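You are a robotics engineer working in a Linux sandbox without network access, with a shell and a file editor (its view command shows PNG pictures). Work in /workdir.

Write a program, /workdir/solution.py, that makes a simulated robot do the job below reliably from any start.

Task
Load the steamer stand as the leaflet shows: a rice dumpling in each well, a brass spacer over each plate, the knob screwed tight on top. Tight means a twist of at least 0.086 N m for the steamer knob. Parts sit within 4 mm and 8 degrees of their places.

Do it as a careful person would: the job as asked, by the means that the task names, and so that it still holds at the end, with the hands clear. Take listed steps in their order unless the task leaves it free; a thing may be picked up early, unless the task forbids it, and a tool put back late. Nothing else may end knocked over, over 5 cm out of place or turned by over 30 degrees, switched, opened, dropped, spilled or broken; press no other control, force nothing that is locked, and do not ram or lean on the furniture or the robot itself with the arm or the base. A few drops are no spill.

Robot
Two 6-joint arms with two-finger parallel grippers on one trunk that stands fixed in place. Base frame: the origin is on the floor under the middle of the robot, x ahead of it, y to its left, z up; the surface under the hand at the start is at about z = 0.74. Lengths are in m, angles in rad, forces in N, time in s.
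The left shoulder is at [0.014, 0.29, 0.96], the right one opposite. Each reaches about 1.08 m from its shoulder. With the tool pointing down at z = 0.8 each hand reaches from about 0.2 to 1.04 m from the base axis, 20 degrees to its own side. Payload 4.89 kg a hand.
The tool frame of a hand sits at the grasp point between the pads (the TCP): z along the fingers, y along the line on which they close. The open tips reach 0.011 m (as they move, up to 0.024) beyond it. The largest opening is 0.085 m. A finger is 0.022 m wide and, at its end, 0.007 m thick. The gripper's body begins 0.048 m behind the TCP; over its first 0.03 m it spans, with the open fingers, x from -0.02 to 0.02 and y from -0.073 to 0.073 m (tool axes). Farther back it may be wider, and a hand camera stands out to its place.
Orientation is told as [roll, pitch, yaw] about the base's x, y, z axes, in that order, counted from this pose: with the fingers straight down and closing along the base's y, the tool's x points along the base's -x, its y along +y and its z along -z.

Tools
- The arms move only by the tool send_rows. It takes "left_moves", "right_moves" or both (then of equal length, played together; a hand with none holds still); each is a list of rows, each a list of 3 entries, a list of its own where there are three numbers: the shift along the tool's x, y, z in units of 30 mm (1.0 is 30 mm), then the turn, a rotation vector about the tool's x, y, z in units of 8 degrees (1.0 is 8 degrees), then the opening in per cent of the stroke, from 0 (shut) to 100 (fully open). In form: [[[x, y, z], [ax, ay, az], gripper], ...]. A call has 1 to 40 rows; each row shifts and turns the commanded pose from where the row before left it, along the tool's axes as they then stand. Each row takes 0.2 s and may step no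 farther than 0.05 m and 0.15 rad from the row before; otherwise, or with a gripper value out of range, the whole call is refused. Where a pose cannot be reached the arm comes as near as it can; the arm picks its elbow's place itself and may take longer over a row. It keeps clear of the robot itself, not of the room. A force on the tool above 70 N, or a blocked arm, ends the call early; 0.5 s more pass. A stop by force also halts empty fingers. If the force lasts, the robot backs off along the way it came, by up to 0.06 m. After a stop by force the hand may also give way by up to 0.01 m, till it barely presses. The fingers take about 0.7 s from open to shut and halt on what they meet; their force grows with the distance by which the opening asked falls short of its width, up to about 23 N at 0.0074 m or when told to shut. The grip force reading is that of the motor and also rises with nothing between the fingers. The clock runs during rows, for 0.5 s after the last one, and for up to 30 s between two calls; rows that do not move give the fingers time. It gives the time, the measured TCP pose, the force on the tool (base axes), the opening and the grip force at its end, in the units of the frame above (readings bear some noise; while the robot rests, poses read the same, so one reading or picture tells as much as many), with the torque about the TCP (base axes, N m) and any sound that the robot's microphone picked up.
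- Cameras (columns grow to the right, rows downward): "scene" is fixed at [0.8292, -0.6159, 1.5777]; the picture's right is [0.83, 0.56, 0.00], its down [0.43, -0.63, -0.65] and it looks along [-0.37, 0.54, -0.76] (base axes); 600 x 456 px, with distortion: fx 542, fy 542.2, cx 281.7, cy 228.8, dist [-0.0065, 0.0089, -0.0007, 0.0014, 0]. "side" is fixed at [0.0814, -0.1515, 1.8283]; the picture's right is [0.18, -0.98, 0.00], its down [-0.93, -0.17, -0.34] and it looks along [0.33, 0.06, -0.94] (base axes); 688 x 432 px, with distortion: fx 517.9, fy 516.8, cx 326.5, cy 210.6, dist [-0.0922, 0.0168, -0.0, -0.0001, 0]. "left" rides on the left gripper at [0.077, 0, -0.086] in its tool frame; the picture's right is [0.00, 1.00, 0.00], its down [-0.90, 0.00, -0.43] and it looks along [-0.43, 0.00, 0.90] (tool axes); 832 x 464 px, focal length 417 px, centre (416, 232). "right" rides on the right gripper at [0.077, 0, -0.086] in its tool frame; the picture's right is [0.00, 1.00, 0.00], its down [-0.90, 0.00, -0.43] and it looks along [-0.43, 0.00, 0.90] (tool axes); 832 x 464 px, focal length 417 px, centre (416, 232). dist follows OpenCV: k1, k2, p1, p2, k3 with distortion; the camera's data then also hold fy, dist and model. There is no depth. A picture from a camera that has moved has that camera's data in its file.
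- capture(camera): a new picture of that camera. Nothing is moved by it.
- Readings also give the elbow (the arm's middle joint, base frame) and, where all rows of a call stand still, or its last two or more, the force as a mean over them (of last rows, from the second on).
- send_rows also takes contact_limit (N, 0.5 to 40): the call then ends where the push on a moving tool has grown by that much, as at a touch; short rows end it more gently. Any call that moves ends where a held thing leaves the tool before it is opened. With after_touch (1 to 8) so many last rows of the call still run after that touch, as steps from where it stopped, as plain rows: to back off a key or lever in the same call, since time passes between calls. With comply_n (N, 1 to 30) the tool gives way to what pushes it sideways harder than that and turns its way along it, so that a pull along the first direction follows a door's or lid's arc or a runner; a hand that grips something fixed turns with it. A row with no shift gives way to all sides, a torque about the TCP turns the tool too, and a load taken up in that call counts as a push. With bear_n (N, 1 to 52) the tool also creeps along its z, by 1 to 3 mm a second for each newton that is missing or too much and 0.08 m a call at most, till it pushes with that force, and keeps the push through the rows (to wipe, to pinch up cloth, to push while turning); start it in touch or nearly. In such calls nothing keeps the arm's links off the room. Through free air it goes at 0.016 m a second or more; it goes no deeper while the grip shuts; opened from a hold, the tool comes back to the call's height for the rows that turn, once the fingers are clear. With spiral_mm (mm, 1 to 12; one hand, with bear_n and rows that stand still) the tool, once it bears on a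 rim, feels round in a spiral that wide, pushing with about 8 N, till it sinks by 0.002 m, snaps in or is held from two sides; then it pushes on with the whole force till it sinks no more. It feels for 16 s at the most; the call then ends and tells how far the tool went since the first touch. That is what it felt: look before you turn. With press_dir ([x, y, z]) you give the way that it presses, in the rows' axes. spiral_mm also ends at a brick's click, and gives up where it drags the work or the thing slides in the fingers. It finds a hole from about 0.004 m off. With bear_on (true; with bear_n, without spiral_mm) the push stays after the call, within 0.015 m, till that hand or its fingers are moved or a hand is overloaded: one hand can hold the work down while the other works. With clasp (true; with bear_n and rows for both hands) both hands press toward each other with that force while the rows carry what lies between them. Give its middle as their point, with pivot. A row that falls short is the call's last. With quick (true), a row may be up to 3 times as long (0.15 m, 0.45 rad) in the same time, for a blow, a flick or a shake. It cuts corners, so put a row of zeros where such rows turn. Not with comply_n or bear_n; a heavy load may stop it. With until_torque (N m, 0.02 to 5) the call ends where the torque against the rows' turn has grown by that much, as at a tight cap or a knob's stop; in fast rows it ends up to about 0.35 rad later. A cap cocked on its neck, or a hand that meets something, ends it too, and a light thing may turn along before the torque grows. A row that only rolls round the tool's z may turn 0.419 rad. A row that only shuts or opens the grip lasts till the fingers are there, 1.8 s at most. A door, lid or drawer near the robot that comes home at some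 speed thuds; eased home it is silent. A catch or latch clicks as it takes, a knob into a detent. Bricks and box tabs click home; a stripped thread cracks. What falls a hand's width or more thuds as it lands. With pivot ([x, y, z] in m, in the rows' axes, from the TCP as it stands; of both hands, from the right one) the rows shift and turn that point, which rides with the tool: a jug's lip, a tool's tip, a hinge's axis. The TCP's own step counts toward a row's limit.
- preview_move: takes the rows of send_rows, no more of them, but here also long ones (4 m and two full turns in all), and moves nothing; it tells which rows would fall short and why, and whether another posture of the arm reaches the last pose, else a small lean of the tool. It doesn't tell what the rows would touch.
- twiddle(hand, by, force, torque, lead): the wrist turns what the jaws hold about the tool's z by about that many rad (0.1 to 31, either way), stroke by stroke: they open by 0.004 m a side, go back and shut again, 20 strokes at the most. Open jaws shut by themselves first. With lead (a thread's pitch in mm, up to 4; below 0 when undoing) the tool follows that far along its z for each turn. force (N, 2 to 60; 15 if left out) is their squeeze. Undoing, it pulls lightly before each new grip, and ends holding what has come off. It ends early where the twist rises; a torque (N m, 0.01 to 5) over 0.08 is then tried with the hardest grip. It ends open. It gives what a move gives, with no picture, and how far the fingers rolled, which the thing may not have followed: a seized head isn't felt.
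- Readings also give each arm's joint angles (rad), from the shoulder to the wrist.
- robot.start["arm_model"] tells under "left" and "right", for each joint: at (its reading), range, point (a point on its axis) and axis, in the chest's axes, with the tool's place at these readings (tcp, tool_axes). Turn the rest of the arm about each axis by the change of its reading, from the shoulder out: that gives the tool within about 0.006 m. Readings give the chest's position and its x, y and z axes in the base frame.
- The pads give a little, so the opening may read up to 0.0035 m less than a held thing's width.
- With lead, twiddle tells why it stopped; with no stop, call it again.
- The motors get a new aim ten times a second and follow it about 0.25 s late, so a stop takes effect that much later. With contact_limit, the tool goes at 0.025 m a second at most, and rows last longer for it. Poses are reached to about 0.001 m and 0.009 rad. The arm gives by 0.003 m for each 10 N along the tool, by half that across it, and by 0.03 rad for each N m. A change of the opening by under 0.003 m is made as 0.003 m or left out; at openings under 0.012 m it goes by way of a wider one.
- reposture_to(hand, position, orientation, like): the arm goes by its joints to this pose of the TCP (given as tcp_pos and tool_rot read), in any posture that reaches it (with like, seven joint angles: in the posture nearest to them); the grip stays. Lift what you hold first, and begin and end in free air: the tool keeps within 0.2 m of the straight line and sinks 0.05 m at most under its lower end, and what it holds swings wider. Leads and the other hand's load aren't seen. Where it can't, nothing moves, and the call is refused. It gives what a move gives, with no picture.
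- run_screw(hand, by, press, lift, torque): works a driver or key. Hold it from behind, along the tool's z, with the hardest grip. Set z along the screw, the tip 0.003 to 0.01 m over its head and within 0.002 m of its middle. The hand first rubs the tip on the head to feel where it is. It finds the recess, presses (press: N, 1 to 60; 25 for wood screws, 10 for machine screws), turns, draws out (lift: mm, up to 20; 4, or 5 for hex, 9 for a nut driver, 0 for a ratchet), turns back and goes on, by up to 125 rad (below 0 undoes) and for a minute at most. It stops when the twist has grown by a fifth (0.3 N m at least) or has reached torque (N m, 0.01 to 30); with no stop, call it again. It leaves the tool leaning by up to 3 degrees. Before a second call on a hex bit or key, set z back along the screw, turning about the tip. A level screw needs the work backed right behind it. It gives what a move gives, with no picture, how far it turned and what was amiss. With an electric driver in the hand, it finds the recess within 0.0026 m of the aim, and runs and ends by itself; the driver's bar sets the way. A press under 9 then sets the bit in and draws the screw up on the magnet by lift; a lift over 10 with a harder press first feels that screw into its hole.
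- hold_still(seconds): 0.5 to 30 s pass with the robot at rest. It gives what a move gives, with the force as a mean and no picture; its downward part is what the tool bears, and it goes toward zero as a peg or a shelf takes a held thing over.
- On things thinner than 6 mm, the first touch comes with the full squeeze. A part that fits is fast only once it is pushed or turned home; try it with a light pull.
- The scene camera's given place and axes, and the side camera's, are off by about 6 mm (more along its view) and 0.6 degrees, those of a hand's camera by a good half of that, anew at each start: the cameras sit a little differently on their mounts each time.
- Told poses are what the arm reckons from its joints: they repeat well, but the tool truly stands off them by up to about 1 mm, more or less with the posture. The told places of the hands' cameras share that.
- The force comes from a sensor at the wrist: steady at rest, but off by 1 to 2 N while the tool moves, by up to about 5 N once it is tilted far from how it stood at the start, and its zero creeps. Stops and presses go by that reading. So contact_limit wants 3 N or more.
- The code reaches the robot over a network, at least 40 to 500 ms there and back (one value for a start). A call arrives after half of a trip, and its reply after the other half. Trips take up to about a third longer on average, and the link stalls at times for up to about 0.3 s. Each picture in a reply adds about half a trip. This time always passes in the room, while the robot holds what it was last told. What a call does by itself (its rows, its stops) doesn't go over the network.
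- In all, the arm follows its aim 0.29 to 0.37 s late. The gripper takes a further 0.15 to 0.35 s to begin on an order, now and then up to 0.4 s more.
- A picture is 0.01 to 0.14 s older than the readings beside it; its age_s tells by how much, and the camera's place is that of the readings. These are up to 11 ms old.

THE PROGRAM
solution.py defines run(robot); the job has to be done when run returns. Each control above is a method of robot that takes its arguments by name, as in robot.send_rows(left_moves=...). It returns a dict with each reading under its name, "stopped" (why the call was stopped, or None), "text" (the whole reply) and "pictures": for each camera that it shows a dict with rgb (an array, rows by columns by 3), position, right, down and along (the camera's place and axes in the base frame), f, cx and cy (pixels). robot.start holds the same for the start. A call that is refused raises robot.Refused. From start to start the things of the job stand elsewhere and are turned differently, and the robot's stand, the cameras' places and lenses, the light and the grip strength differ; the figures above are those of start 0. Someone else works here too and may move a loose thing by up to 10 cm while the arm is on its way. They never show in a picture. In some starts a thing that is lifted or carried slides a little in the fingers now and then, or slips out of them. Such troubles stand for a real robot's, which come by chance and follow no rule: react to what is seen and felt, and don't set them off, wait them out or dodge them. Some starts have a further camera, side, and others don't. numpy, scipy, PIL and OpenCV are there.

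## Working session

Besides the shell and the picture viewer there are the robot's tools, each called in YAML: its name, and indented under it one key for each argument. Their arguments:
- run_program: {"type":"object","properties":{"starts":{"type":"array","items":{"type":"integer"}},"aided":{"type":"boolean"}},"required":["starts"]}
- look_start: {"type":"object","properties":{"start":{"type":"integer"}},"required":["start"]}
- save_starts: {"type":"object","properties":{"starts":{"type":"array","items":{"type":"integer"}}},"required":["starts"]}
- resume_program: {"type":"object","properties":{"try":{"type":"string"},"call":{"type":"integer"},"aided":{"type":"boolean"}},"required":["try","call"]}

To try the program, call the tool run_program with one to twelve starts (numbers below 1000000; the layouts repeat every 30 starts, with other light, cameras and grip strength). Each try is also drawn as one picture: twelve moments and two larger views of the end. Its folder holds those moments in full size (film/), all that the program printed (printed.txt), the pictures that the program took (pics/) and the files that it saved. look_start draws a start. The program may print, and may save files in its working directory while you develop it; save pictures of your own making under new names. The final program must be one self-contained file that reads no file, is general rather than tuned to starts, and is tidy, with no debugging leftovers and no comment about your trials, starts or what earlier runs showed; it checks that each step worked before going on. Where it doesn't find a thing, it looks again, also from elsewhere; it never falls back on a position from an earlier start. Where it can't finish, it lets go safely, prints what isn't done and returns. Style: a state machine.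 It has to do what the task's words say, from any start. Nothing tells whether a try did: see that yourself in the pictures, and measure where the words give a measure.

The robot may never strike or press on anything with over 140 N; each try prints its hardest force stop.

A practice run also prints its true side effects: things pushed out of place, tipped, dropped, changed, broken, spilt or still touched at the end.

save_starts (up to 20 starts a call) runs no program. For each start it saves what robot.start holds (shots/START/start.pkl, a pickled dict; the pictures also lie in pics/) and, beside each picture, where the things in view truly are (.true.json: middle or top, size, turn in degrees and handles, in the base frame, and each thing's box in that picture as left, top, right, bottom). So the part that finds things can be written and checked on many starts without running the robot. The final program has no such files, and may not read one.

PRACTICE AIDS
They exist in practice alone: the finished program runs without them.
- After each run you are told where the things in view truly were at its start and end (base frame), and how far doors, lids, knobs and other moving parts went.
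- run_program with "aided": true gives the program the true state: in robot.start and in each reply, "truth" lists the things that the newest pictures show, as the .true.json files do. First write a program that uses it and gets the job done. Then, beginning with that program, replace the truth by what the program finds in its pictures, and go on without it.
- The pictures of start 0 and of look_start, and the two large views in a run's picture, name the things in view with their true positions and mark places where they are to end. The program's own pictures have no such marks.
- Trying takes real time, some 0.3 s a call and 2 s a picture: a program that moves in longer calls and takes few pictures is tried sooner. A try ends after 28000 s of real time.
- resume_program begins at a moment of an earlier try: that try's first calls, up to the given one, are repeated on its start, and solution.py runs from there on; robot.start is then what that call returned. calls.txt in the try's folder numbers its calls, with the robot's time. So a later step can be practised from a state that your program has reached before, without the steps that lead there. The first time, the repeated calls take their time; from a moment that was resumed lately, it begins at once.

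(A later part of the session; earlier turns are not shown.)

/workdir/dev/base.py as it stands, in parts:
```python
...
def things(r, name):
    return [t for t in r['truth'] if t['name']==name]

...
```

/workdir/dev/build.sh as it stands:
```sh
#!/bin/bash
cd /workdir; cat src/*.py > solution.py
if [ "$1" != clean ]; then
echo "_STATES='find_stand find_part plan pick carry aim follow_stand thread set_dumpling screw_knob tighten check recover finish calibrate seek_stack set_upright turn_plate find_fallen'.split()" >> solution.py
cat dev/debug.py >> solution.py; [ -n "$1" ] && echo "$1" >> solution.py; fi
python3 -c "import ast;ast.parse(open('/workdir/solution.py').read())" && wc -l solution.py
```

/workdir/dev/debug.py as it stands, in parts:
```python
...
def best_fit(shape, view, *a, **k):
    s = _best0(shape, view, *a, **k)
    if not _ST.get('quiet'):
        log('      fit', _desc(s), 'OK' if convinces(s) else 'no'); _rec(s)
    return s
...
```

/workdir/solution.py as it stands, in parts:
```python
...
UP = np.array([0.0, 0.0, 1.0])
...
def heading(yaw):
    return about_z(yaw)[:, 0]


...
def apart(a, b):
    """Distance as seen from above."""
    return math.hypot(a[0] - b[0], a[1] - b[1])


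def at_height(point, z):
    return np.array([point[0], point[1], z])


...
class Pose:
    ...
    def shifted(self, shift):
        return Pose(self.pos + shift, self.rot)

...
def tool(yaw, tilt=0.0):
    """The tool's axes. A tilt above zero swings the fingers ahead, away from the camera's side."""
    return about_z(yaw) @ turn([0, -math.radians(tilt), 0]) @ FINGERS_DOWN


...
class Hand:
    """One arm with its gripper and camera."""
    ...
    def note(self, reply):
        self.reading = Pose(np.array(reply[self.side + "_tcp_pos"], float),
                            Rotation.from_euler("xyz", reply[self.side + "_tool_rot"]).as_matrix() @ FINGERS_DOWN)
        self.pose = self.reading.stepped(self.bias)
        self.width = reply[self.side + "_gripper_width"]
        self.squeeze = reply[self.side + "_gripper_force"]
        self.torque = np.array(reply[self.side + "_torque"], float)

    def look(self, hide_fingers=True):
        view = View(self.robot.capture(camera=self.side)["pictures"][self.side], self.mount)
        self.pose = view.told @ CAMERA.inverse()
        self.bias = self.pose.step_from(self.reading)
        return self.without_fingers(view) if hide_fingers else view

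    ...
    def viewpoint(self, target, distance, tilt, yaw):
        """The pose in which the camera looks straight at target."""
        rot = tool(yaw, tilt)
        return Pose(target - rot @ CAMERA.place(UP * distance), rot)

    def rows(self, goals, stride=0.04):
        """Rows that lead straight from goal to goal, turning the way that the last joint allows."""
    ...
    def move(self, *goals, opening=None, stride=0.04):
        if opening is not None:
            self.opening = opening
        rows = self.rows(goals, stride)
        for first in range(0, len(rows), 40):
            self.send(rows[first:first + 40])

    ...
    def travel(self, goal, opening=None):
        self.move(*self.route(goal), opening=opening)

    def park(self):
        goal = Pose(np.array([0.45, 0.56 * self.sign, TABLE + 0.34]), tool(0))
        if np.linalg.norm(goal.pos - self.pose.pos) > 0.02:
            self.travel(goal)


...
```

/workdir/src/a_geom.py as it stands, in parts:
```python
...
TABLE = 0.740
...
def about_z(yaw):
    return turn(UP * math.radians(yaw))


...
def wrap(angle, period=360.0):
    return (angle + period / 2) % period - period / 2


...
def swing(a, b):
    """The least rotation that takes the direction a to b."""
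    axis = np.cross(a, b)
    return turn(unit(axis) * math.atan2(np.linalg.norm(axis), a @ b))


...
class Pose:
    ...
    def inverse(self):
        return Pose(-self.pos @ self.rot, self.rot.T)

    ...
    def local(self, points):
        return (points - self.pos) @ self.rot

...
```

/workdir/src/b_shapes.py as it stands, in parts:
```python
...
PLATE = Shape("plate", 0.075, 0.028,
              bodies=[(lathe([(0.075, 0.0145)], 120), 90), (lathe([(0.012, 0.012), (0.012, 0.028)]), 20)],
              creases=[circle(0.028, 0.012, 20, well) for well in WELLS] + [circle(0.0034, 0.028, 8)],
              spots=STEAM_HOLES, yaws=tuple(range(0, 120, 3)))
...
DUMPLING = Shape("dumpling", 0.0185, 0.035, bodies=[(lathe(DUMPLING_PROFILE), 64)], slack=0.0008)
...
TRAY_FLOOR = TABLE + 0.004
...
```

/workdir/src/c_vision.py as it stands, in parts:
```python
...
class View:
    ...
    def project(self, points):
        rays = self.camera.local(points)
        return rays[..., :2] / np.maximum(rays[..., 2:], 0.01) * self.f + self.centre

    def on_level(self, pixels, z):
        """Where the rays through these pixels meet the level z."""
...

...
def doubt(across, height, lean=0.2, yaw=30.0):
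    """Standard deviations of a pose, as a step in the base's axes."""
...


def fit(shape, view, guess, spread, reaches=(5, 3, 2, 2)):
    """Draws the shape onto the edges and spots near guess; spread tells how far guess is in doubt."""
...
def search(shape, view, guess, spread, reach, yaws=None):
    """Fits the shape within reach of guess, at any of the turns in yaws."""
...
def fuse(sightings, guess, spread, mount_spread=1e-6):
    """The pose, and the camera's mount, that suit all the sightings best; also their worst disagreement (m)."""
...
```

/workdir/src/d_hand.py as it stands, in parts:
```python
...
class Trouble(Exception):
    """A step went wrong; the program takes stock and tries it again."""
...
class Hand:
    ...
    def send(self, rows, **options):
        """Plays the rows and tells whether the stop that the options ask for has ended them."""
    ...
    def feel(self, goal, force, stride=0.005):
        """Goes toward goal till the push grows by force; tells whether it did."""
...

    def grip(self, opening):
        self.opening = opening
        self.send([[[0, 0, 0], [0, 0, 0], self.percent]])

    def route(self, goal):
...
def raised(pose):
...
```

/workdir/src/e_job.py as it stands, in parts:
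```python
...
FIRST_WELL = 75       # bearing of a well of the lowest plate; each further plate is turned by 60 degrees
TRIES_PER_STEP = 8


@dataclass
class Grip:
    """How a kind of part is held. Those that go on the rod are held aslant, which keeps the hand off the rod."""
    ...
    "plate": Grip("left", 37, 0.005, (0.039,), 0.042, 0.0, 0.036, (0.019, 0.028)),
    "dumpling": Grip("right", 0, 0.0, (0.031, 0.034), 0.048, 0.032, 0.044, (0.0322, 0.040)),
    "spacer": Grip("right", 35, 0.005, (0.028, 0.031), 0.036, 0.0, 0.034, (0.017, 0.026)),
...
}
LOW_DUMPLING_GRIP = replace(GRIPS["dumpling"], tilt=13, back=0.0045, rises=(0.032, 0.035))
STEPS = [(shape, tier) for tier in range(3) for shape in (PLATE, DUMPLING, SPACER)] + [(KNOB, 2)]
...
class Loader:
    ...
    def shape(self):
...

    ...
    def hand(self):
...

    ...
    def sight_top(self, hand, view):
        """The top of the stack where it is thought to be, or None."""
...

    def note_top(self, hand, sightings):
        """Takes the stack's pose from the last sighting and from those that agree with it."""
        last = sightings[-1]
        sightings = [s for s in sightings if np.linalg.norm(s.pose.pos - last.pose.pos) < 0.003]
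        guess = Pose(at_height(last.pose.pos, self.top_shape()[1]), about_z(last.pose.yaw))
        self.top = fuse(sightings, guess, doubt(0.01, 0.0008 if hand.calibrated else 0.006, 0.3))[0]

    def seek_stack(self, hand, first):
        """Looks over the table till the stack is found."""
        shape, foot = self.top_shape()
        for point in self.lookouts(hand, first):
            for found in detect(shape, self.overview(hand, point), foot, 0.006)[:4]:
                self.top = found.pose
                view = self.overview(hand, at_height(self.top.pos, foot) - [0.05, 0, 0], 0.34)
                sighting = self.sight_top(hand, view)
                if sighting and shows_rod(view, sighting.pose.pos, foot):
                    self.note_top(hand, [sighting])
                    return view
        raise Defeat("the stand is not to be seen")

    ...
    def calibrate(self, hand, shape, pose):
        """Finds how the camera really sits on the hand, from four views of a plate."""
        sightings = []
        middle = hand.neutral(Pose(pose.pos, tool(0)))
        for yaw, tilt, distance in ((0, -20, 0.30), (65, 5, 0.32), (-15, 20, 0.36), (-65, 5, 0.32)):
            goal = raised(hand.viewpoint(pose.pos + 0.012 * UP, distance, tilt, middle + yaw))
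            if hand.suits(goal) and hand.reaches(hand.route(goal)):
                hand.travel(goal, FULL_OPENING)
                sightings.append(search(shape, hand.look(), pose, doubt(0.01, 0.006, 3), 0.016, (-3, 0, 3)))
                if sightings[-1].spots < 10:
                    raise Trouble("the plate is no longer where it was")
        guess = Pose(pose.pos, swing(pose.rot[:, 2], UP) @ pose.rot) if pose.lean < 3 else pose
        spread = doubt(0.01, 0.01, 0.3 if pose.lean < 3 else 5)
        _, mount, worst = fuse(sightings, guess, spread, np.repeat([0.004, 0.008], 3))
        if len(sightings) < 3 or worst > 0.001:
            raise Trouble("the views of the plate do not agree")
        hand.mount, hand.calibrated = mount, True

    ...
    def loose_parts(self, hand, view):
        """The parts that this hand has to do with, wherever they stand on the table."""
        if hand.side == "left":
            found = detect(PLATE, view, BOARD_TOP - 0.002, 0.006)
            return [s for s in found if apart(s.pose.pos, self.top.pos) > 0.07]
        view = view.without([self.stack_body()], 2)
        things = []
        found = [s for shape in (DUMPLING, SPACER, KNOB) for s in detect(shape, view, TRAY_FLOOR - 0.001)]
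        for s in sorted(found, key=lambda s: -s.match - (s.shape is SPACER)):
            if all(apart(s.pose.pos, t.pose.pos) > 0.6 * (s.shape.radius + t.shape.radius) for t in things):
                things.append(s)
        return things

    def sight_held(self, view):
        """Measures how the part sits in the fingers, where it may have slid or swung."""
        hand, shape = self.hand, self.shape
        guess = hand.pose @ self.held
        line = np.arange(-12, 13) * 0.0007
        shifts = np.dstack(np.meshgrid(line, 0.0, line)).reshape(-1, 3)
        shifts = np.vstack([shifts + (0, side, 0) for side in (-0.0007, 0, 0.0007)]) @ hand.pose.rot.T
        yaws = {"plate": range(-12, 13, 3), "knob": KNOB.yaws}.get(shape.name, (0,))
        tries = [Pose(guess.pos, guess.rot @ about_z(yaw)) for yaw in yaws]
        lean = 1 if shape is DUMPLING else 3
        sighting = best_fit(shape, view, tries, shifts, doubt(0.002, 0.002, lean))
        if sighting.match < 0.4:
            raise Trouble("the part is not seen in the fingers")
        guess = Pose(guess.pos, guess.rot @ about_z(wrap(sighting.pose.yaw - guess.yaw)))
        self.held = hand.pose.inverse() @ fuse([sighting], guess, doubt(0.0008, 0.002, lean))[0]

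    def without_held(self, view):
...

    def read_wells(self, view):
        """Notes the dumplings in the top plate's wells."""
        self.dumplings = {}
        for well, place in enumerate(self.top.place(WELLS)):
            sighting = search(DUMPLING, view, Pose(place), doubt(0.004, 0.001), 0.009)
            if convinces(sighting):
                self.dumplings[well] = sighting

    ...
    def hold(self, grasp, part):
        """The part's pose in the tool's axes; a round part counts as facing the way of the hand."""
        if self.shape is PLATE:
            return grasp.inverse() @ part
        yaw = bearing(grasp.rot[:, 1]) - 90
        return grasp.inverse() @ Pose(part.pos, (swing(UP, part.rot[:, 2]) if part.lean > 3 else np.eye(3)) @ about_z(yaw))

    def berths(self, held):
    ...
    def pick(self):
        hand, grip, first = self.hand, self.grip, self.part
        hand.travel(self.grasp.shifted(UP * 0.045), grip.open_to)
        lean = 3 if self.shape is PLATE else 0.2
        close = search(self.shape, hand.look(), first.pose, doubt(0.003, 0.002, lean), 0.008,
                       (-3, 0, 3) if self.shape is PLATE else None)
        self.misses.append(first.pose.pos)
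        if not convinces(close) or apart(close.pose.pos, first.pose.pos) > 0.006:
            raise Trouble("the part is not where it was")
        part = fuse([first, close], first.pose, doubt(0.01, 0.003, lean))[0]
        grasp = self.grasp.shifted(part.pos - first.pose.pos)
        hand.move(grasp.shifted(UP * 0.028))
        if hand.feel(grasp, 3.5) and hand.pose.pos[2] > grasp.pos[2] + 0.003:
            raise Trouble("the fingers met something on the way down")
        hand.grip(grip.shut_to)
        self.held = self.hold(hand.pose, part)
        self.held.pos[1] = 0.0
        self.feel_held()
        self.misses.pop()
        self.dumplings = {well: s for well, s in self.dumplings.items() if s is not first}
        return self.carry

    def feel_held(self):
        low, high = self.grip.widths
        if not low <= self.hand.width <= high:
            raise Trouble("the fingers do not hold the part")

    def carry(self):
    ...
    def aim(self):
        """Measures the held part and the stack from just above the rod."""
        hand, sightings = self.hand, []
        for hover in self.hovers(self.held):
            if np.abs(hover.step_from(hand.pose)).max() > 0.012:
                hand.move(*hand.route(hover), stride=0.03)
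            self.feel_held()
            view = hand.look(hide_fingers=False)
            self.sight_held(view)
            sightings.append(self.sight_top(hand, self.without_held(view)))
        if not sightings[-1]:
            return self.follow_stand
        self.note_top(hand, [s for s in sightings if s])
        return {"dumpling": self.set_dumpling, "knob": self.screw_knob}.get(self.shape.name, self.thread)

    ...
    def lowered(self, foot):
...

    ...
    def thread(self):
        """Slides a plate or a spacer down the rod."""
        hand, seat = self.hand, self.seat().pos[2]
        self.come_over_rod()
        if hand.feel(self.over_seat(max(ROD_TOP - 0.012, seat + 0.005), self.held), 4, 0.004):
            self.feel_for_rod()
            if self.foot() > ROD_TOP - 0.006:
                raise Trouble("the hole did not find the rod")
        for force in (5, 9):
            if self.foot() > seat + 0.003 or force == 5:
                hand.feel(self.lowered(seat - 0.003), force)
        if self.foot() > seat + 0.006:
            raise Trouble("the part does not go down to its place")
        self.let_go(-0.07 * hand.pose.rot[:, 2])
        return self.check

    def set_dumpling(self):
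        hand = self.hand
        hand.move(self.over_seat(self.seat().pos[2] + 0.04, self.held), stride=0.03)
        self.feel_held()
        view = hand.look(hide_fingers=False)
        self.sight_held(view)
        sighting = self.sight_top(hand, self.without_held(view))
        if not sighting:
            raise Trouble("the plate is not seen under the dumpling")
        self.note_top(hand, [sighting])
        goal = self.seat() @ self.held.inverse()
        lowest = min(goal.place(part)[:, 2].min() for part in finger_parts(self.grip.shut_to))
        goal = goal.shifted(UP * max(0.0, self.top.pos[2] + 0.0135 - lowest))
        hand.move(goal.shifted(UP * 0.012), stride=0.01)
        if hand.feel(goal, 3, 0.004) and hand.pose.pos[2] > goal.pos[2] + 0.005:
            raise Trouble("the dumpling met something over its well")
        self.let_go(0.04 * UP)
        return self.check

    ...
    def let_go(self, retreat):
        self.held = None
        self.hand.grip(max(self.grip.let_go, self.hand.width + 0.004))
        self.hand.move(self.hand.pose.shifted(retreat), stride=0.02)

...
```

```bash
cd /workdir; grep -n -E "!!|not where|follow_stand|wells|mount" runs/010_start23/log.txt | cut -c1-200; grep -n -B14 "do not hold" runs/010_start23/log.txt | cut -c1-220 | head -60
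```

```text
26:      mount [ 0.7  5.4 -7.6  0.  -1.8  5.4]
53:follow_stand [plate of tier 1] t=40.9 call=30 cpu=6
107:      mount [ 1.6 -2.  -4.3  5.2 -3.3  7.8]
124:  !! Trouble the fingers do not hold the part
148:  !! Trouble the part is not where it was
194:      wells {1: array([0.2, 0.4, 1.4])}
210:  !! Trouble stopped in row 1 (right hand): the held thing left the tool; the commanded pose is now the measured one
229:  !! Trouble the fingers do not hold the part
241:      wells {1: array([0.3, 0.4, 1.6])}
285:      wells {1: array([-0.6,  0.8, -1.2]), 2: array([-0.9, -0.5, -0.7])}
329:      wells {0: array([ 0.9, -0.5, -0.7]), 1: array([ 0.2, -0.1, -0.8]), 2: array([-0.5, -0.6,  0.4])}
371:      wells {0: array([ 1. , -1. , -0.9]), 1: array([ 0.4, -0.7, -1. ]), 2: array([-0.3, -1.1,  0.2])}
110-    #66 t=101.4 r p=[0.4337, -0.2216, 1.0497] w=0.0852 g=0.1 F=[1.0, 0.9, -0.4]  {"right joints allow a turn about the tool's z of": [2.793, -3.142]}
111-    #67 look right yaw=0
112-      detect dumpling 1.00@0.549,-0.221 1.00@0.572,-0.152 1.00@0.480,-0.222 1.00@0.515,-0.287 1.00@0.410,-0.223 0.97@0.411,-0.296 0.94@0.470,-0.134 0.94@0.307,-0.137 0.84@0.576,-0.323
113-      detect spacer 0.92@0.355,-0.207 0.87@0.315,-0.213 0.85@0.357,-0.136
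114-      detect knob 0.85@0.338,-0.330
115-plan [dumpling of tier 1] t=101.4 call=67 cpu=11
116-      grasp p=[ 405.5 -223.4  777.4] yaw=10 twist=0 well=1 seat_yaw=36 gap=17.2
117-pick [dumpling of tier 1] t=101.4 call=69 cpu=12
118-    #70 t=107.0 r p=[0.4049, -0.2225, 0.8226] w=0.0484 g=0.1 F=[-0.3, 0.5, 1.1]  {"right joints allow a turn about the tool's z of": [2.967, -2.967]}
119-    #71 look right yaw=10
120-      fit dumpling m=1.00 sh=1.00 sp=0 p=[ 410.6 -221.5  745.1] lean=0.0 err=[-1.4  0.5  1.6] tilt=0 OK
121-    #72 t=108.2 r p=[0.4062, -0.2231, 0.8066] w=0.048 g=0.0 F=[0.1, 0.0, 1.1]  {"right joints allow a turn about the tool's z of": [2.967, -2.967]}
122-    #73 t=110.1 r p=[0.4054, -0.2221, 0.7787] w=0.048 g=0.1 F=[0.1, 0.7, 1.6] {'contact_limit': 3.5} {"right joints allow a turn about the tool's z of": [2.967, -2.967]}
123-    #74 t=112.3 r p=[0.4054, -0.222, 0.7793] w=0.0293 g=0.1 F=[0.4, 0.4, 1.8]  {"right joints allow a turn about the tool's z of": [2.967, -2.967]}
124:  !! Trouble the fingers do not hold the part
--
215-    #117 t=174.5 r p=[0.4329, -0.223, 1.0501] w=0.0852 g=0.0 F=[0.6, 0.8, 0.3]  {"right joints allow a turn about the tool's z of": [2.793, -3.142]}
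216-    #118 look right yaw=0
217-      detect dumpling 1.00@0.469,-0.301 1.00@0.410,-0.222 1.00@0.549,-0.221 1.00@0.572,-0.152 0.95@0.470,-0.134 0.92@0.411,-0.296 0.91@0.306,-0.138 0.89@0.576,-0.323
218-      detect spacer 0.90@0.355,-0.207 0.87@0.314,-0.214 0.85@0.356,-0.137
219-      detect knob 0.87@0.337,-0.330
220-plan [dumpling of tier 1] t=174.5 call=118 cpu=24
221-      grasp p=[ 464.6 -301.3  774.3] yaw=0 twist=3 well=2 seat_yaw=115 gap=7.1
222-pick [dumpling of tier 1] t=174.5 call=120 cpu=24
223-    #121 t=179.9 r p=[0.4629, -0.3006, 0.8198] w=0.0484 g=0.0 F=[0.5, -0.3, 0.8]  {"right joints allow a turn about the tool's z of": [2.967, -2.967]}
224-    #122 look right yaw=-0
225-      fit dumpling m=1.00 sh=1.00 sp=0 p=[ 469.9 -299.3  745.3] lean=0.0 err=[-1.1  0.7  1.8] tilt=0 OK
226-    #123 t=181.0 r p=[0.464, -0.2991, 0.8075] w=0.0484 g=0.0 F=[0.0, 0.3, 1.1]  {"right joints allow a turn about the tool's z of": [2.967, -2.967]}
227-    #124 t=183.0 r p=[0.4642, -0.299, 0.7797] w=0.0484 g=0.0 F=[-0.1, 0.2, 1.6] {'contact_limit': 3.5} {"right joints allow a turn about the tool's z of": [2.967, -2.967]}
228-    #125 t=184.5 r p=[0.4642, -0.2993, 0.7799] w=0.0316 g=2.4 F=[0.0, -0.2, 1.5]  {"right joints allow a turn about the tool's z of": [2.967, -2.967]}
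229:  !! Trouble the fingers do not hold the part
```

```bash
cd /workdir; cat > dev/p11.py <<'E'
import pickle
def run(robot):
    H = Hand(robot, 'right'); L = Hand(robot, 'left'); L.park()
    def truth():
        r = robot.capture(camera='right'); return [t for t in r['truth'] if 'dumpling' in t['name']]
    def raw(rows, **o):
        r = robot.send_rows(right_moves=rows, **o); H.note(r); return r
    def grip(w):
        H.opening = w; return raw([[[0,0,0],[0,0,0],H.percent]])
    H.travel(H.viewpoint(np.array([0.48,-0.22,0.74]),0.42,-20,0), 0.085); H.look()
    T = sorted(truth(), key=lambda t: t['centre'][0])
    plans = [(0.025,0,0.032),(0.027,0,0.032),(0.029,0,0.032),(0.031,0,0.032),(0.033,0,0.032),(0.027,0,0.030),(0.028,13,0.031),(0.030,13,0.031),(0.027,0,0.034)]
    for k,(rise,tilt,ask) in enumerate(plans):
        c = np.array(T[k]['centre'])
        for rep in range(2):
            g = Pose(at_height(c,0.7435+rise) - heading(0)*math.sin(math.radians(tilt))*0.019, tool(0,tilt))
            H.move(g.shifted(UP*0.06), opening=0.048)
            t = min(truth(), key=lambda t: np.linalg.norm(np.array(t['centre'])-c)); 
            if apart(t['centre'],c)>0.002: c=np.array(t['centre']); continue
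            break
        H.look(); H.move(g.shifted(UP*0.015)); H.move(g, stride=0.005)
        out=f'rise={rise} tilt={tilt} ask={ask} z={H.pose.pos[2]:.4f}:'
        def st(r): return f" w={H.width*1000:.1f} g={H.squeeze}" + (' STOP' if r['stopped'] else '')
        out+=st(grip(ask)); out+=' |'+st(grip(ask))
        out+=' lift'+st(raw(H.rows([g.shifted(UP*0.02)],0.01)))
        t = min(truth(), key=lambda t: np.linalg.norm(np.array(t['centre'])-c)); out+=f" d={np.round((np.array(t['centre'])-c)*1000)} tilt={t['tilt']}"
        raw(H.rows([g.shifted(UP*0.004)],0.01)); grip(0.044); raw(H.rows([g.shifted(UP*0.06)],0.03))
        t = min(truth(), key=lambda t: np.linalg.norm(np.array(t['centre'])-c)); out+=f" after d={np.round((np.array(t['centre'])-c)*1000)} tilt={t['tilt']}"
        print(out)
E
cat src/[a-d]*.py dev/p11.py > solution.py
```

```text
(no output)
```

run_program:
  starts: [0,23]
  aided: true

```text
start 0: the program ran to its end; ended at 125 s after 121 calls; force stops 0; side effects: dumpling broken; picture: runs/011_start0/film.png
truly, at the start (base frame, m): steamer stand middle [0.45, 0.025, 0.819], turned -78.0 degrees; steamer plate middle [0.38, 0.379, 0.762], turned -93.0 degrees; rice dumpling middle [0.393, -0.126, 0.761], turned -34.0 degrees; rice dumpling middle [0.423, -0.21, 0.761], turned 42.0 degrees; rice dumpling middle [0.42, -0.297, 0.761], turned 164.0 degrees; brass spacer middle [0.319, -0.126, 0.753], turned 49.0 degrees; steamer plate middle [0.372, 0.209, 0.762], turned -73.0 degrees; rice dumpling middle [0.476, -0.134, 0.761], turned 70.0 degrees; rice dumpling middle [0.513, -0.228, 0.761], turned -139.0 degrees; rice dumpling middle [0.489, -0.297, 0.761], turned 164.0 degrees; brass spacer middle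 [0.336, -0.209, 0.753], turned -153.0 degrees; steamer plate middle [0.538, 0.287, 0.762], turned -53.0 degrees; rice dumpling middle [0.558, -0.153, 0.761], turned 90.0 degrees; rice dumpling middle [0.581, -0.257, 0.761], turned -99.0 degrees; rice dumpling middle [0.557, -0.32, 0.761], turned 120.0 degrees; brass spacer middle [0.342, -0.249, 0.753], turned 90.0 degrees
truly, at the end (base frame, m): steamer stand middle [0.45, 0.025, 0.819], turned -78.0 degrees; steamer plate middle [0.38, 0.379, 0.762], turned -93.0 degrees; rice dumpling middle [0.393, -0.127, 0.761], turned -36.0 degrees; rice dumpling middle [0.422, -0.209, 0.761], turned 46.0 degrees; rice dumpling middle [0.42, -0.297, 0.761], turned 165.0 degrees; brass spacer middle [0.32, -0.127, 0.753], turned 49.0 degrees; steamer plate middle [0.372, 0.209, 0.762], turned -73.0 degrees; rice dumpling middle [0.477, -0.137, 0.761], turned 73.0 degrees; rice dumpling middle [0.514, -0.227, 0.761], turned -136.0 degrees; rice dumpling middle [0.49, -0.297, 0.761], turned 165.0 degrees; brass spacer middle [0.337, -0.21, 0.753], turned -153.0 degrees; steamer plate middle [0.538, 0.287, 0.762], turned -53.0 degrees; rice dumpling middle [0.559, -0.152, 0.761], turned 90.0 degrees; rice dumpling middle [0.582, -0.257, 0.761], turned -100.0 degrees; rice dumpling middle [0.558, -0.32, 0.761], turned 117.0 degrees; brass spacer middle [0.343, -0.25, 0.753], turned 90.0 degrees
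rise=0.025 tilt=0 ask=0.032 z=0.7719: w=34.5 g=6.2 | w=34.5 g=5.6 lift w=33.3 g=3.0 d=[-1. -3.  8.] tilt=1 after d=[ 0. -1.  0.] tilt=0
rise=0.027 tilt=0 ask=0.032 z=0.7701: w=32.7 g=2.2 | w=32.7 g=1.8 lift w=32.7 g=1.9 d=[ 0.  1. 17.] tilt=3 after d=[0. 0. 0.] tilt=0
rise=0.029 tilt=0 ask=0.032 z=0.7732: w=32.7 g=2.5 | w=32.4 g=2.1 lift w=32.4 g=2.3 d=[-1.  1. 20.] tilt=1 after d=[-1.  1.  0.] tilt=0
rise=0.031 tilt=0 ask=0.032 z=0.7744: w=33.3 g=2.4 | w=33.3 g=2.1 lift w=33.3 g=2.0 d=[ 1. -1. 21.] tilt=1 after d=[ 1. -3.  0.] tilt=0
rise=0.033 tilt=0 ask=0.032 z=0.7766: w=32.7 g=2.3 | w=32.7 g=1.5 lift w=32.7 g=1.9 d=[ 1.  0. 20.] tilt=0 after d=[1. 0. 0.] tilt=0
rise=0.027 tilt=0 ask=0.03 z=0.7706: w=32.1 g=3.5 | w=32.1 g=3.4 lift w=32.1 g=3.1 d=[ 2.  0. 20.] tilt=1 after d=[1. 1. 0.] tilt=0
rise=0.028 tilt=13 ask=0.031 z=0.7738: w=32.1 g=6.7 | w=33.9 g=0.1 STOP lift w=33.6 g=1.9 STOP d=[0. 0. 0.] tilt=0 after d=[1. 0. 0.] tilt=0
rise=0.03 tilt=13 ask=0.031 z=0.7738: w=34.8 g=5.4 STOP | w=32.4 g=2.3 lift w=32.4 g=2.2 d=[ 1.  0. 20.] tilt=1 after d=[1. 1. 0.] tilt=0
rise=0.027 tilt=0 ask=0.034 z=0.7704: w=36.9 g=1.0 STOP | w=34.5 g=0.9 lift w=34.5 g=1.1 d=[ 1. -1. 20.] tilt=0 after d=[1. 0. 0.] tilt=0

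start 23: the program ran to its end; ended at 113 s after 121 calls; force stops 0; side effects: none; picture: runs/011_start23/film.png
truly, at the start (base frame, m): steamer stand middle [0.498, 0.0, 0.819], turned -92.0 degrees; steamer plate middle [0.37, 0.376, 0.762], turned -90.0 degrees; rice dumpling middle [0.309, -0.137, 0.761], turned -106.0 degrees; rice dumpling middle [0.412, -0.222, 0.761], turned 128.0 degrees; rice dumpling middle [0.412, -0.294, 0.761], turned 165.0 degrees; brass spacer middle [0.359, -0.136, 0.753], turned 36.0 degrees; steamer plate middle [0.37, 0.206, 0.762], turned -70.0 degrees; rice dumpling middle [0.472, -0.133, 0.761], turned -30.0 degrees; rice dumpling middle [0.481, -0.221, 0.761], turned 128.0 degrees; rice dumpling middle [0.515, -0.286, 0.761], turned 105.0 degrees; brass spacer middle [0.357, -0.206, 0.753], turned -177.0 degrees; steamer plate middle [0.532, 0.291, 0.762], turned -50.0 degrees; rice dumpling middle [0.574, -0.151, 0.761], turned -135.0 degrees; rice dumpling middle [0.55, -0.22, 0.761], turned 128.0 degrees; rice dumpling middle [0.576, -0.32, 0.761], turned -32.0 degrees; brass spacer middle [0.317, -0.213, 0.753], turned -38.0 degrees
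truly, at the end (base frame, m): steamer stand middle [0.498, 0.0, 0.819], turned -92.0 degrees; steamer plate middle [0.37, 0.376, 0.762], turned -90.0 degrees; rice dumpling middle [0.305, -0.136, 0.761], turned -104.0 degrees; rice dumpling middle [0.41, -0.219, 0.761], turned 130.0 degrees; rice dumpling middle [0.411, -0.291, 0.761], turned 166.0 degrees; brass spacer middle [0.356, -0.135, 0.753], turned 37.0 degrees; steamer plate middle [0.37, 0.206, 0.762], turned -70.0 degrees; rice dumpling middle [0.469, -0.13, 0.761], turned -29.0 degrees; rice dumpling middle [0.479, -0.217, 0.761], turned 131.0 degrees; rice dumpling middle [0.515, -0.282, 0.761], turned 106.0 degrees; brass spacer middle [0.356, -0.205, 0.753], turned -176.0 degrees; steamer plate middle [0.532, 0.291, 0.762], turned -50.0 degrees; rice dumpling middle [0.572, -0.146, 0.761], turned -134.0 degrees; rice dumpling middle [0.548, -0.215, 0.761], turned 130.0 degrees; rice dumpling middle [0.575, -0.319, 0.761], turned -32.0 degrees; brass spacer middle [0.316, -0.212, 0.753], turned -37.0 degrees
rise=0.025 tilt=0 ask=0.032 z=0.7683: w=33.1 g=2.3 STOP | w=32.4 g=1.7 lift w=32.4 g=1.2 d=[-1.  0. 20.] tilt=0 after d=[-2.  1.  0.] tilt=0
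rise=0.027 tilt=0 ask=0.032 z=0.7704: w=34.0 g=3.9 STOP | w=31.9 g=2.6 lift w=31.9 g=2.5 d=[-1.  1. 20.] tilt=0 after d=[0. 1. 0.] tilt=0
rise=0.029 tilt=0 ask=0.032 z=0.7724: w=32.4 g=2.0 | w=32.4 g=2.4 lift w=32.4 g=2.1 d=[ 0.  0. 21.] tilt=1 after d=[-1.  1.  0.] tilt=0
rise=0.031 tilt=0 ask=0.032 z=0.7749: w=33.1 g=2.3 | w=33.1 g=2.4 lift w=33.1 g=2.4 d=[-1.  0. 20.] tilt=1 after d=[0. 0. 0.] tilt=0
rise=0.033 tilt=0 ask=0.032 z=0.7759: w=32.4 g=3.4 | w=32.4 g=3.2 lift w=32.4 g=3.2 d=[-1.  0. 20.] tilt=2 after d=[0. 1. 0.] tilt=0
rise=0.027 tilt=0 ask=0.03 z=0.7705: w=31.6 g=2.9 | w=31.6 g=3.3 lift w=31.6 g=3.1 d=[-1.  0. 20.] tilt=1 after d=[0. 1. 0.] tilt=0
rise=0.028 tilt=13 ask=0.031 z=0.7711: w=32.9 g=3.1 | w=32.9 g=2.8 lift w=32.9 g=2.6 d=[ 0.  1. 20.] tilt=1 after d=[-1.  1.  0.] tilt=0
rise=0.03 tilt=13 ask=0.031 z=0.7736: w=31.9 g=3.1 | w=31.9 g=2.4 lift w=31.9 g=2.6 d=[ 1.  1. 21.] tilt=0 after d=[1. 1. 0.] tilt=0
rise=0.027 tilt=0 ask=0.034 z=0.7729: w=35.2 g=4.5 | w=35.2 g=4.5 lift w=34.3 g=1.6 d=[-1.  2. 13.] tilt=1 after d=[-1.  1.  0.] tilt=0
```

```bash
cd /workdir; sed -n 1,82p runs/010_start23/log.txt | sed 's/{"[a-z]* joints allow.*//' | grep -v -E "^    #[0-9]+ t=" | cut -c1-170
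```

```text
find_stand [plate of tier 1] t=0 call=0 cpu=0
seek_stack [plate of tier 1] t=0 call=0 cpu=0
    #3 look left yaw=0
      detect stand 0.85@0.494,0.000
    #5 look left yaw=-0
      fit stand m=0.86 sh=1.00 sp=0 p=[494.2   0.4 730.8] lean=0.1 err=[-3.9  0.5 -8.7] tilt=0 OK
      fit rod m=0.79 sh=1.00 sp=0 p=[494.2   0.7 889.8] lean=0.0  OK
      top [494.1   0.4 731. ] yaw=2.5 err=[-3.9  0.5 -8.5] tilt=0
find_part [plate of tier 1] t=6.5 call=5 cpu=2
    #7 look left yaw=0
      detect plate 0.77@0.365,0.377 0.74@0.527,0.292 0.72@0.365,0.207
calibrate [plate of tier 1] t=9.0 call=7 cpu=3
    #10 look left yaw=0
      fit plate m=0.85 sh=1.00 sp=18 p=[527.8 291.  739.3] lean=0.8 err=[-4.3 -0.1 -8.7] tilt=0 dyaw=0.0 OK
    #13 look left yaw=66
      fit plate m=0.83 sh=1.00 sp=18 p=[532.4 290.5 738.2] lean=0.1 err=[ 0.4 -0.5 -9.8] tilt=0 dyaw=-0.0 OK
    #16 look left yaw=-65
      fit plate m=0.83 sh=1.00 sp=18 p=[532.1 291.8 738.3] lean=0.0 err=[ 0.1  0.8 -9.7] tilt=0 dyaw=-0.0 OK
      mount [ 0.7  5.4 -7.6  0.  -1.8  5.4]
find_part [plate of tier 1] t=19.7 call=16 cpu=4
    #18 look left yaw=0
      detect plate 0.77@0.371,0.377 0.73@0.532,0.291 0.67@0.370,0.207
plan [plate of tier 1] t=22.7 call=18 cpu=5
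      grasp p=[528.1 287.5 786.5] yaw=40 twist=54 well=None seat_yaw=-45 gap=30.0
pick [plate of tier 1] t=22.7 call=20 cpu=5
    #22 look left yaw=40
      fit plate m=0.87 sh=0.84 sp=15 p=[532.7 292.1 748.2] lean=0.1 err=[0.7 1.  0.2] tilt=0 dyaw=-0.3 OK
carry [plate of tier 1] t=33.1 call=25 cpu=5
aim [plate of tier 1] t=38.5 call=27 cpu=5
    #28 look left yaw=-15
      fit plate m=0.60 sh=1.00 sp=13 p=[418.7  19.5 924.8] lean=0.4 err=[1.6 0.5 0.8] tilt=0 dyaw=0.1 OK
      held [19.   0.  34.3] moved [ 0.6 -0.1  0. ] [ 0.1 -0.1  0.3] err=[1.5 0.5 0.8] tilt=0 dyaw=0.1
      fit stand m=0.47 sh=0.21 sp=0 p=[505.8  -2.7 731.7] lean=0.2 err=[ 7.7 -2.4 -7.8] tilt=0 no
    #30 look left yaw=-45
      fit plate m=0.66 sh=1.00 sp=14 p=[439.5  54.8 925. ] lean=0.4 err=[ 1.4 -0.1  0. ] tilt=0 dyaw=-0.1 OK
      held [18.9  0.3 34.6] moved [ 0.4  0.  -0.2] [-0.1 -0.  -0.5] err=[ 1.4 -0.1  0. ] tilt=0 dyaw=-0.1
      fit stand m=0.45 sh=0.23 sp=0 p=[501.6  -2.4 732.8] lean=0.5 err=[ 4.1 -1.9 -6.7] tilt=0 no
follow_stand [plate of tier 1] t=40.9 call=30 cpu=6
seek_stack [plate of tier 1] t=40.9 call=30 cpu=6
    #33 look right yaw=-0
      detect stand 0.85@0.502,-0.002
    #35 look right yaw=-0
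      fit stand m=0.91 sh=1.00 sp=0 p=[501.5  -1.2 735.4] lean=0.4 err=[ 3.1 -1.  -4.1] tilt=0 OK
      fit rod m=0.88 sh=1.00 sp=0 p=[500.6  -1.1 894.3] lean=0.0  OK
      top [501.5  -1.2 735.5] yaw=-5.0 err=[ 3. -1. -4.] tilt=0
aim [plate of tier 1] t=56.9 call=37 cpu=7
    #39 look left yaw=-15
      fit plate m=0.65 sh=1.00 sp=13 p=[428.7  17.3 923.7] lean=0.2 err=[ 1.7  0.3 -0.3] tilt=0 dyaw=0.0 OK
      held [18.9  0.2 34.5] moved [-0.1 -0.1  0.1] [0.  0.  0.3] err=[ 1.7  0.3 -0.3] tilt=0 dyaw=0.0
      fit stand m=0.88 sh=0.23 sp=0 p=[500.6   0.6 738.8] lean=0.5 err=[ 1.9  0.6 -0.7] tilt=0 OK
    #41 look left yaw=-44
      fit plate m=0.66 sh=1.00 sp=15 p=[448.9  51.2 925.5] lean=0.3 err=[1.9 0.3 0.5] tilt=0 dyaw=-1.0 OK
      held [18.8  0.4 34.6] moved [ 0.2  0.1 -0.1] [-0.1  0.  -0.5] err=[1.8 0.3 0.5] tilt=0 dyaw=-1.0
      fit stand m=0.86 sh=0.25 sp=0 p=[500.3  -0.3 738.9] lean=0.5 err=[ 1.5 -0.1 -0.6] tilt=0 OK
      top [499.8   0.5 739.9] yaw=-4.9 err=[1.6 0.4 0.4] tilt=0
thread [plate of tier 1] t=63.9 call=41 cpu=8
```

```bash
cd /workdir; python3 - <<'E'
def sub(path, pairs):
    s=open(path).read()
    for a,b in pairs:
        assert s.count(a)==1,(s.count(a),a)
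        s=s.replace(a,b)
    open(path,'w').write(s)
sub('src/d_hand.py',[
('''    def grip(self, opening):
        self.opening = opening
        self.send([[[0, 0, 0], [0, 0, 0], self.percent]])
''','''    def grip(self, opening, gently=False):
        """Sets the opening; gently, it goes there in the smallest steps that the gripper makes."""
        count = max(1, int(abs(opening - self.opening) / 0.0031)) if gently else 1
        for self.opening in np.linspace(self.opening, opening, count + 1)[1:]:
            for _ in range(3):
                reply = self.robot.send_rows(**{self.side + "_moves": [[[0, 0, 0], [0, 0, 0], self.percent]]})
                self.note(reply)
                if not reply["stopped"]:
                    break
'''),
])
sub('src/e_job.py',[
('"dumpling": Grip("right", 0, 0.0, (0.031, 0.034), 0.048, 0.032, 0.044, (0.0322, 0.040)),','"dumpling": Grip("right", 0, 0.0, (0.0295, 0.0325), 0.0475, 0.0315, 0.044, (0.029, 0.040)),'),
('tilt=13, back=0.0045, rises=(0.032, 0.035))','tilt=13, back=0.0045)'),
('''        self.top = fuse(sightings, guess, doubt(0.01, 0.0008 if hand.calibrated else 0.006, 0.3))[0]
''','''        self.top = fuse(sightings, guess, doubt(0.01, 0.0008 if hand.calibrated else 0.006, 0.3))[0]
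        if not hand.calibrated:
            self.top.pos[2] = guess.pos[2]
'''),
('''                self.top = found.pose
''','''                self.top = Pose(at_height(found.pose.pos, foot), found.pose.rot)
'''),
('''        for yaw, tilt, distance in ((0, -20, 0.30), (65, 5, 0.32), (-15, 20, 0.36), (-65, 5, 0.32)):
            goal = raised(hand.viewpoint(pose.pos + 0.012 * UP, distance, tilt, middle + yaw))
''','''        for yaw, tilt, distance in CALIBRATION_VIEWS:
            goal = raised(hand.viewpoint(pose.pos + 0.012 * UP, distance, tilt, middle + yaw))
'''),
('''TRIES_PER_STEP = 8
''','''TRIES_PER_STEP = 8
CALIBRATION_VIEWS = ((0, -20, 0.30), (65, 5, 0.32), (125, -10, 0.30), (-15, 20, 0.36), (-65, 5, 0.32))    # yaw, tilt, range
'''),
('from four views of a plate','from several views of a plate'),
('''            if all(apart(s.pose.pos, t.pose.pos) > 0.6 * (s.shape.radius + t.shape.radius) for t in things):
                things.append(s)
        return things
''','''            if all(apart(s.pose.pos, t.pose.pos) > 0.6 * (s.shape.radius + t.shape.radius) for t in things):
                foot = view.on_level(view.project(s.pose.pos), self.floor_at(s.pose.pos))
                things.append(fit(s.shape, view, Pose(foot, s.pose.rot), doubt(0.003, 0.0005)))
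        return things

    def floor_at(self, point):
        """The level on which a loose part stands at this point."""
        if self.tray is None:
            return (TABLE + TRAY_FLOOR) / 2
        x, y, _ = self.tray.local(point)
        return TRAY_FLOOR if -0.1905 < x < 0.1115 and abs(y) < 0.1205 else TABLE
'''),
('''        lean = 1 if shape is DUMPLING else 3
        sighting = best_fit(shape, view, tries, shifts, doubt(0.002, 0.002, lean))
        if sighting.match < 0.4:
            raise Trouble("the part is not seen in the fingers")
        guess = Pose(guess.pos, guess.rot @ about_z(wrap(sighting.pose.yaw - guess.yaw)))
        self.held = hand.pose.inverse() @ fuse([sighting], guess, doubt(0.0008, 0.002, lean))[0]
''','''        sighting = best_fit(shape, view, tries, shifts, doubt(0.002, 0.002, 3))
        if sighting.match < 0.4:
            raise Trouble("the part is not seen in the fingers")
        turned = Pose(guess.pos, guess.rot @ about_z(wrap(sighting.pose.yaw - guess.yaw)))
        part = fuse([sighting], turned, doubt(0.0008, 0.002, 3))[0]
        if shape is not PLATE:
            part = Pose(part.pos, swing(guess.rot[:, 2], part.rot[:, 2]) @ guess.rot)
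        self.held = hand.pose.inverse() @ part
'''),
('''        lean = 3 if self.shape is PLATE else 0.2
        close = search(self.shape, hand.look(), first.pose, doubt(0.003, 0.002, lean), 0.008,
                       (-3, 0, 3) if self.shape is PLATE else None)
''','''        if self.shape is PLATE:
            close = search(PLATE, hand.look(), first.pose, doubt(0.003, 0.002, 3), 0.008, (-3, 0, 3))
        else:
            close = search(self.shape, hand.look(), first.pose, doubt(0.003, 0.0003), 0.008)
'''),
('''        part = fuse([first, close], first.pose, doubt(0.01, 0.003, lean))[0]
''','''        part = fuse([first, close], first.pose, doubt(0.01, 0.003, 3))[0] if self.shape is PLATE else close.pose
'''),
('''        hand.grip(grip.shut_to)
''','''        hand.grip(grip.shut_to, gently=self.shape is DUMPLING)
'''),
('''    def feel_held(self):
        low, high = self.grip.widths
        if not low <= self.hand.width <= high:
            raise Trouble("the fingers do not hold the part")
''','''    def holds(self):
        low, high = self.grip.widths
        return self.held is not None and low <= self.hand.width <= high and self.hand.squeeze > 0.5

    def feel_held(self):
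        if not self.holds():
            raise Trouble("the fingers do not hold the part")
'''),
('''            self.sight_held(view)
            sightings.append(''','''            if self.shape is not DUMPLING:
                self.sight_held(view)
            sightings.append('''),
('''        view = hand.look(hide_fingers=False)
        self.sight_held(view)
        sighting = self.sight_top(hand, self.without_held(view))
''','''        sighting = self.sight_top(hand, self.without_held(hand.look()))
'''),
('''        if hand.feel(goal, 3, 0.004) and''','''        if hand.feel(goal, 3, 0.002) and'''),
('''        for force in (5, 9):
            if self.foot() > seat + 0.003 or force == 5:
                hand.feel(self.lowered(seat - 0.003), force)
        if self.foot() > seat + 0.006:
            raise Trouble("the part does not go down to its place")
''','''        for force in (5, 9):
            if not hand.feel(self.lowered(seat - 0.006), force):
                raise Trouble("the part is not on the rod")
            if self.foot() < seat + 0.003:
                break
        else:
            raise Trouble("the part does not go down to its place")
'''),
('''        self.hand.grip(max(self.grip.let_go, self.hand.width + 0.004))
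''','''        self.hand.grip(max(self.grip.let_go, self.hand.width + 0.004), gently=self.shape is DUMPLING)
'''),
('''        low, high = self.grip.widths
        if self.held is not None and low <= hand.width <= high:
            hand.move(raised''','''        if self.holds():
            hand.move(raised'''),
('''            sighting = search(DUMPLING, view, Pose(place), doubt(0.004, 0.001), 0.009)''','''            sighting = search(DUMPLING, view, Pose(place), doubt(0.004, 0.0003), 0.009)'''),
])
E
cat > dev/sub.py <<'E'
def sub(path, pairs):
    path='/workdir/'+path; s=open(path).read()
    for a,b in pairs:
        assert s.count(a)==1,(s.count(a),a)
        s=s.replace(a,b)
    open(path,'w').write(s)
E
dev/build.sh
```

```text
1419 solution.py
```

run_program:
  starts: [23,5]
  aided: true

```text
start 23: the program ran to its end; ended at 445 s after 266 calls; force stops 0; side effects: steamer plate is still touched; picture: runs/012_start23/film.png
truly, at the start (base frame, m): steamer stand middle [0.498, 0.0, 0.819], turned -92.0 degrees; steamer plate middle [0.37, 0.376, 0.762], turned -90.0 degrees; rice dumpling middle [0.309, -0.137, 0.761], turned -106.0 degrees; rice dumpling middle [0.412, -0.222, 0.761], turned 128.0 degrees; rice dumpling middle [0.412, -0.294, 0.761], turned 165.0 degrees; brass spacer middle [0.359, -0.136, 0.753], turned 36.0 degrees; steamer plate middle [0.37, 0.206, 0.762], turned -70.0 degrees; rice dumpling middle [0.472, -0.133, 0.761], turned -30.0 degrees; rice dumpling middle [0.481, -0.221, 0.761], turned 128.0 degrees; rice dumpling middle [0.515, -0.286, 0.761], turned 105.0 degrees; brass spacer middle [0.357, -0.206, 0.753], turned -177.0 degrees; steamer plate middle [0.532, 0.291, 0.762], turned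 -50.0 degrees; rice dumpling middle [0.574, -0.151, 0.761], turned -135.0 degrees; rice dumpling middle [0.55, -0.22, 0.761], turned 128.0 degrees; rice dumpling middle [0.576, -0.32, 0.761], turned -32.0 degrees; brass spacer middle [0.317, -0.213, 0.753], turned -38.0 degrees
truly, at the end (base frame, m): steamer stand middle [0.498, -0.002, 0.819], turned -92.0 degrees; steamer plate middle [0.37, 0.376, 0.762], turned -90.0 degrees; rice dumpling middle [0.309, -0.137, 0.761], turned -106.0 degrees; rice dumpling middle [0.456, -0.011, 0.772], turned 138.0 degrees; rice dumpling middle [0.412, -0.294, 0.761], turned 165.0 degrees; brass spacer middle [0.359, -0.136, 0.753], turned 36.0 degrees; steamer plate middle [0.498, -0.002, 0.766], turned -19.0 degrees; rice dumpling middle [0.472, -0.133, 0.761], turned -30.0 degrees; rice dumpling middle [0.511, 0.039, 0.772], turned 29.0 degrees; rice dumpling middle [0.525, -0.034, 0.772], turned -144.0 degrees; brass spacer middle [0.497, -0.002, 0.789], turned -116.0 degrees; steamer plate middle [0.46, 0.048, 0.939], turned -78.0 degrees; rice dumpling middle [0.574, -0.151, 0.761], turned -135.0 degrees; rice dumpling middle [0.55, -0.22, 0.761], turned 128.0 degrees; rice dumpling middle [0.576, -0.32, 0.761], turned -32.0 degrees; brass spacer middle [0.317, -0.213, 0.753], turned -38.0 degrees
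plate of tier 1: done
dumpling of tier 1: done
spacer of tier 1: done
plate of tier 2: the stand is not where it was
plate of tier 2: the stand is not where it was
plate of tier 2: the stand is not where it was
plate of tier 2: the stand is not where it was
plate of tier 2: the stand is not where it was
plate of tier 2: the stand is not where it was
plate of tier 2: the stand is not where it was
plate of tier 2: the stand is not where it was
plate of tier 2: the stand is not where it was
Stopped at the plate of tier 2: the stand cannot be measured.

start 5: the program ran to its end; ended at 330 s after 382 calls; force stops 0; side effects: none; picture: runs/012_start5/film.png
truly, at the start (base frame, m): steamer stand middle [0.478, 0.042, 0.819], turned -170.0 degrees; steamer plate middle [0.32, 0.422, 0.762], turned -96.0 degrees; rice dumpling middle [0.36, -0.109, 0.761], turned -22.0 degrees; rice dumpling middle [0.37, -0.175, 0.761], turned 127.0 degrees; rice dumpling middle [0.321, -0.272, 0.761], turned -65.0 degrees; brass spacer middle [0.294, -0.075, 0.753], turned -147.0 degrees; steamer plate middle [0.303, 0.253, 0.762], turned -76.0 degrees; rice dumpling middle [0.439, -0.103, 0.761], turned 90.0 degrees; rice dumpling middle [0.439, -0.175, 0.761], turned 127.0 degrees; rice dumpling middle [0.439, -0.247, 0.761], turned 164.0 degrees; brass spacer middle [0.292, -0.145, 0.753], turned 90.0 degrees; steamer plate middle [0.473, 0.321, 0.762], turned -56.0 degrees; rice dumpling middle [0.514, -0.074, 0.761], turned -50.0 degrees; rice dumpling middle [0.501, -0.163, 0.761], turned 17.0 degrees; rice dumpling middle [0.508, -0.265, 0.761], turned -127.0 degrees; brass spacer middle [0.292, -0.199, 0.753], turned 90.0 degrees
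truly, at the end (base frame, m): steamer stand middle [0.478, 0.042, 0.819], turned -170.0 degrees; steamer plate middle [0.32, 0.422, 0.762], turned -96.0 degrees; rice dumpling middle [0.36, -0.109, 0.761], turned -22.0 degrees; rice dumpling middle [0.436, 0.031, 0.772], turned 131.0 degrees; rice dumpling middle [0.321, -0.272, 0.761], turned -65.0 degrees; brass spacer middle [0.294, -0.075, 0.753], turned -147.0 degrees; steamer plate middle [0.303, 0.253, 0.762], turned -76.0 degrees; rice dumpling middle [0.508, 0.011, 0.772], turned -171.0 degrees; rice dumpling middle [0.439, -0.175, 0.761], turned 127.0 degrees; rice dumpling middle [0.49, 0.084, 0.772], turned 75.0 degrees; brass spacer middle [0.292, -0.145, 0.753], turned 90.0 degrees; steamer plate middle [0.478, 0.042, 0.766], turned -136.0 degrees; rice dumpling middle [0.514, -0.074, 0.761], turned -50.0 degrees; rice dumpling middle [0.501, -0.163, 0.761], turned 17.0 degrees; rice dumpling middle [0.508, -0.265, 0.761], turned -127.0 degrees; brass spacer middle [0.292, -0.199, 0.753], turned 90.0 degrees
plate of tier 1: done
dumpling of tier 1: it is off the middle of its well
dumpling of tier 1: no grasp is within reach
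dumpling of tier 1: no grasp is within reach
dumpling of tier 1: no grasp is within reach
dumpling of tier 1: no grasp is within reach
dumpling of tier 1: no grasp is within reach
dumpling of tier 1: no grasp is within reach
dumpling of tier 1: no grasp is within reach
dumpling of tier 1: no grasp is within reach
Stopped at the dumpling of tier 1: too many tries.
```

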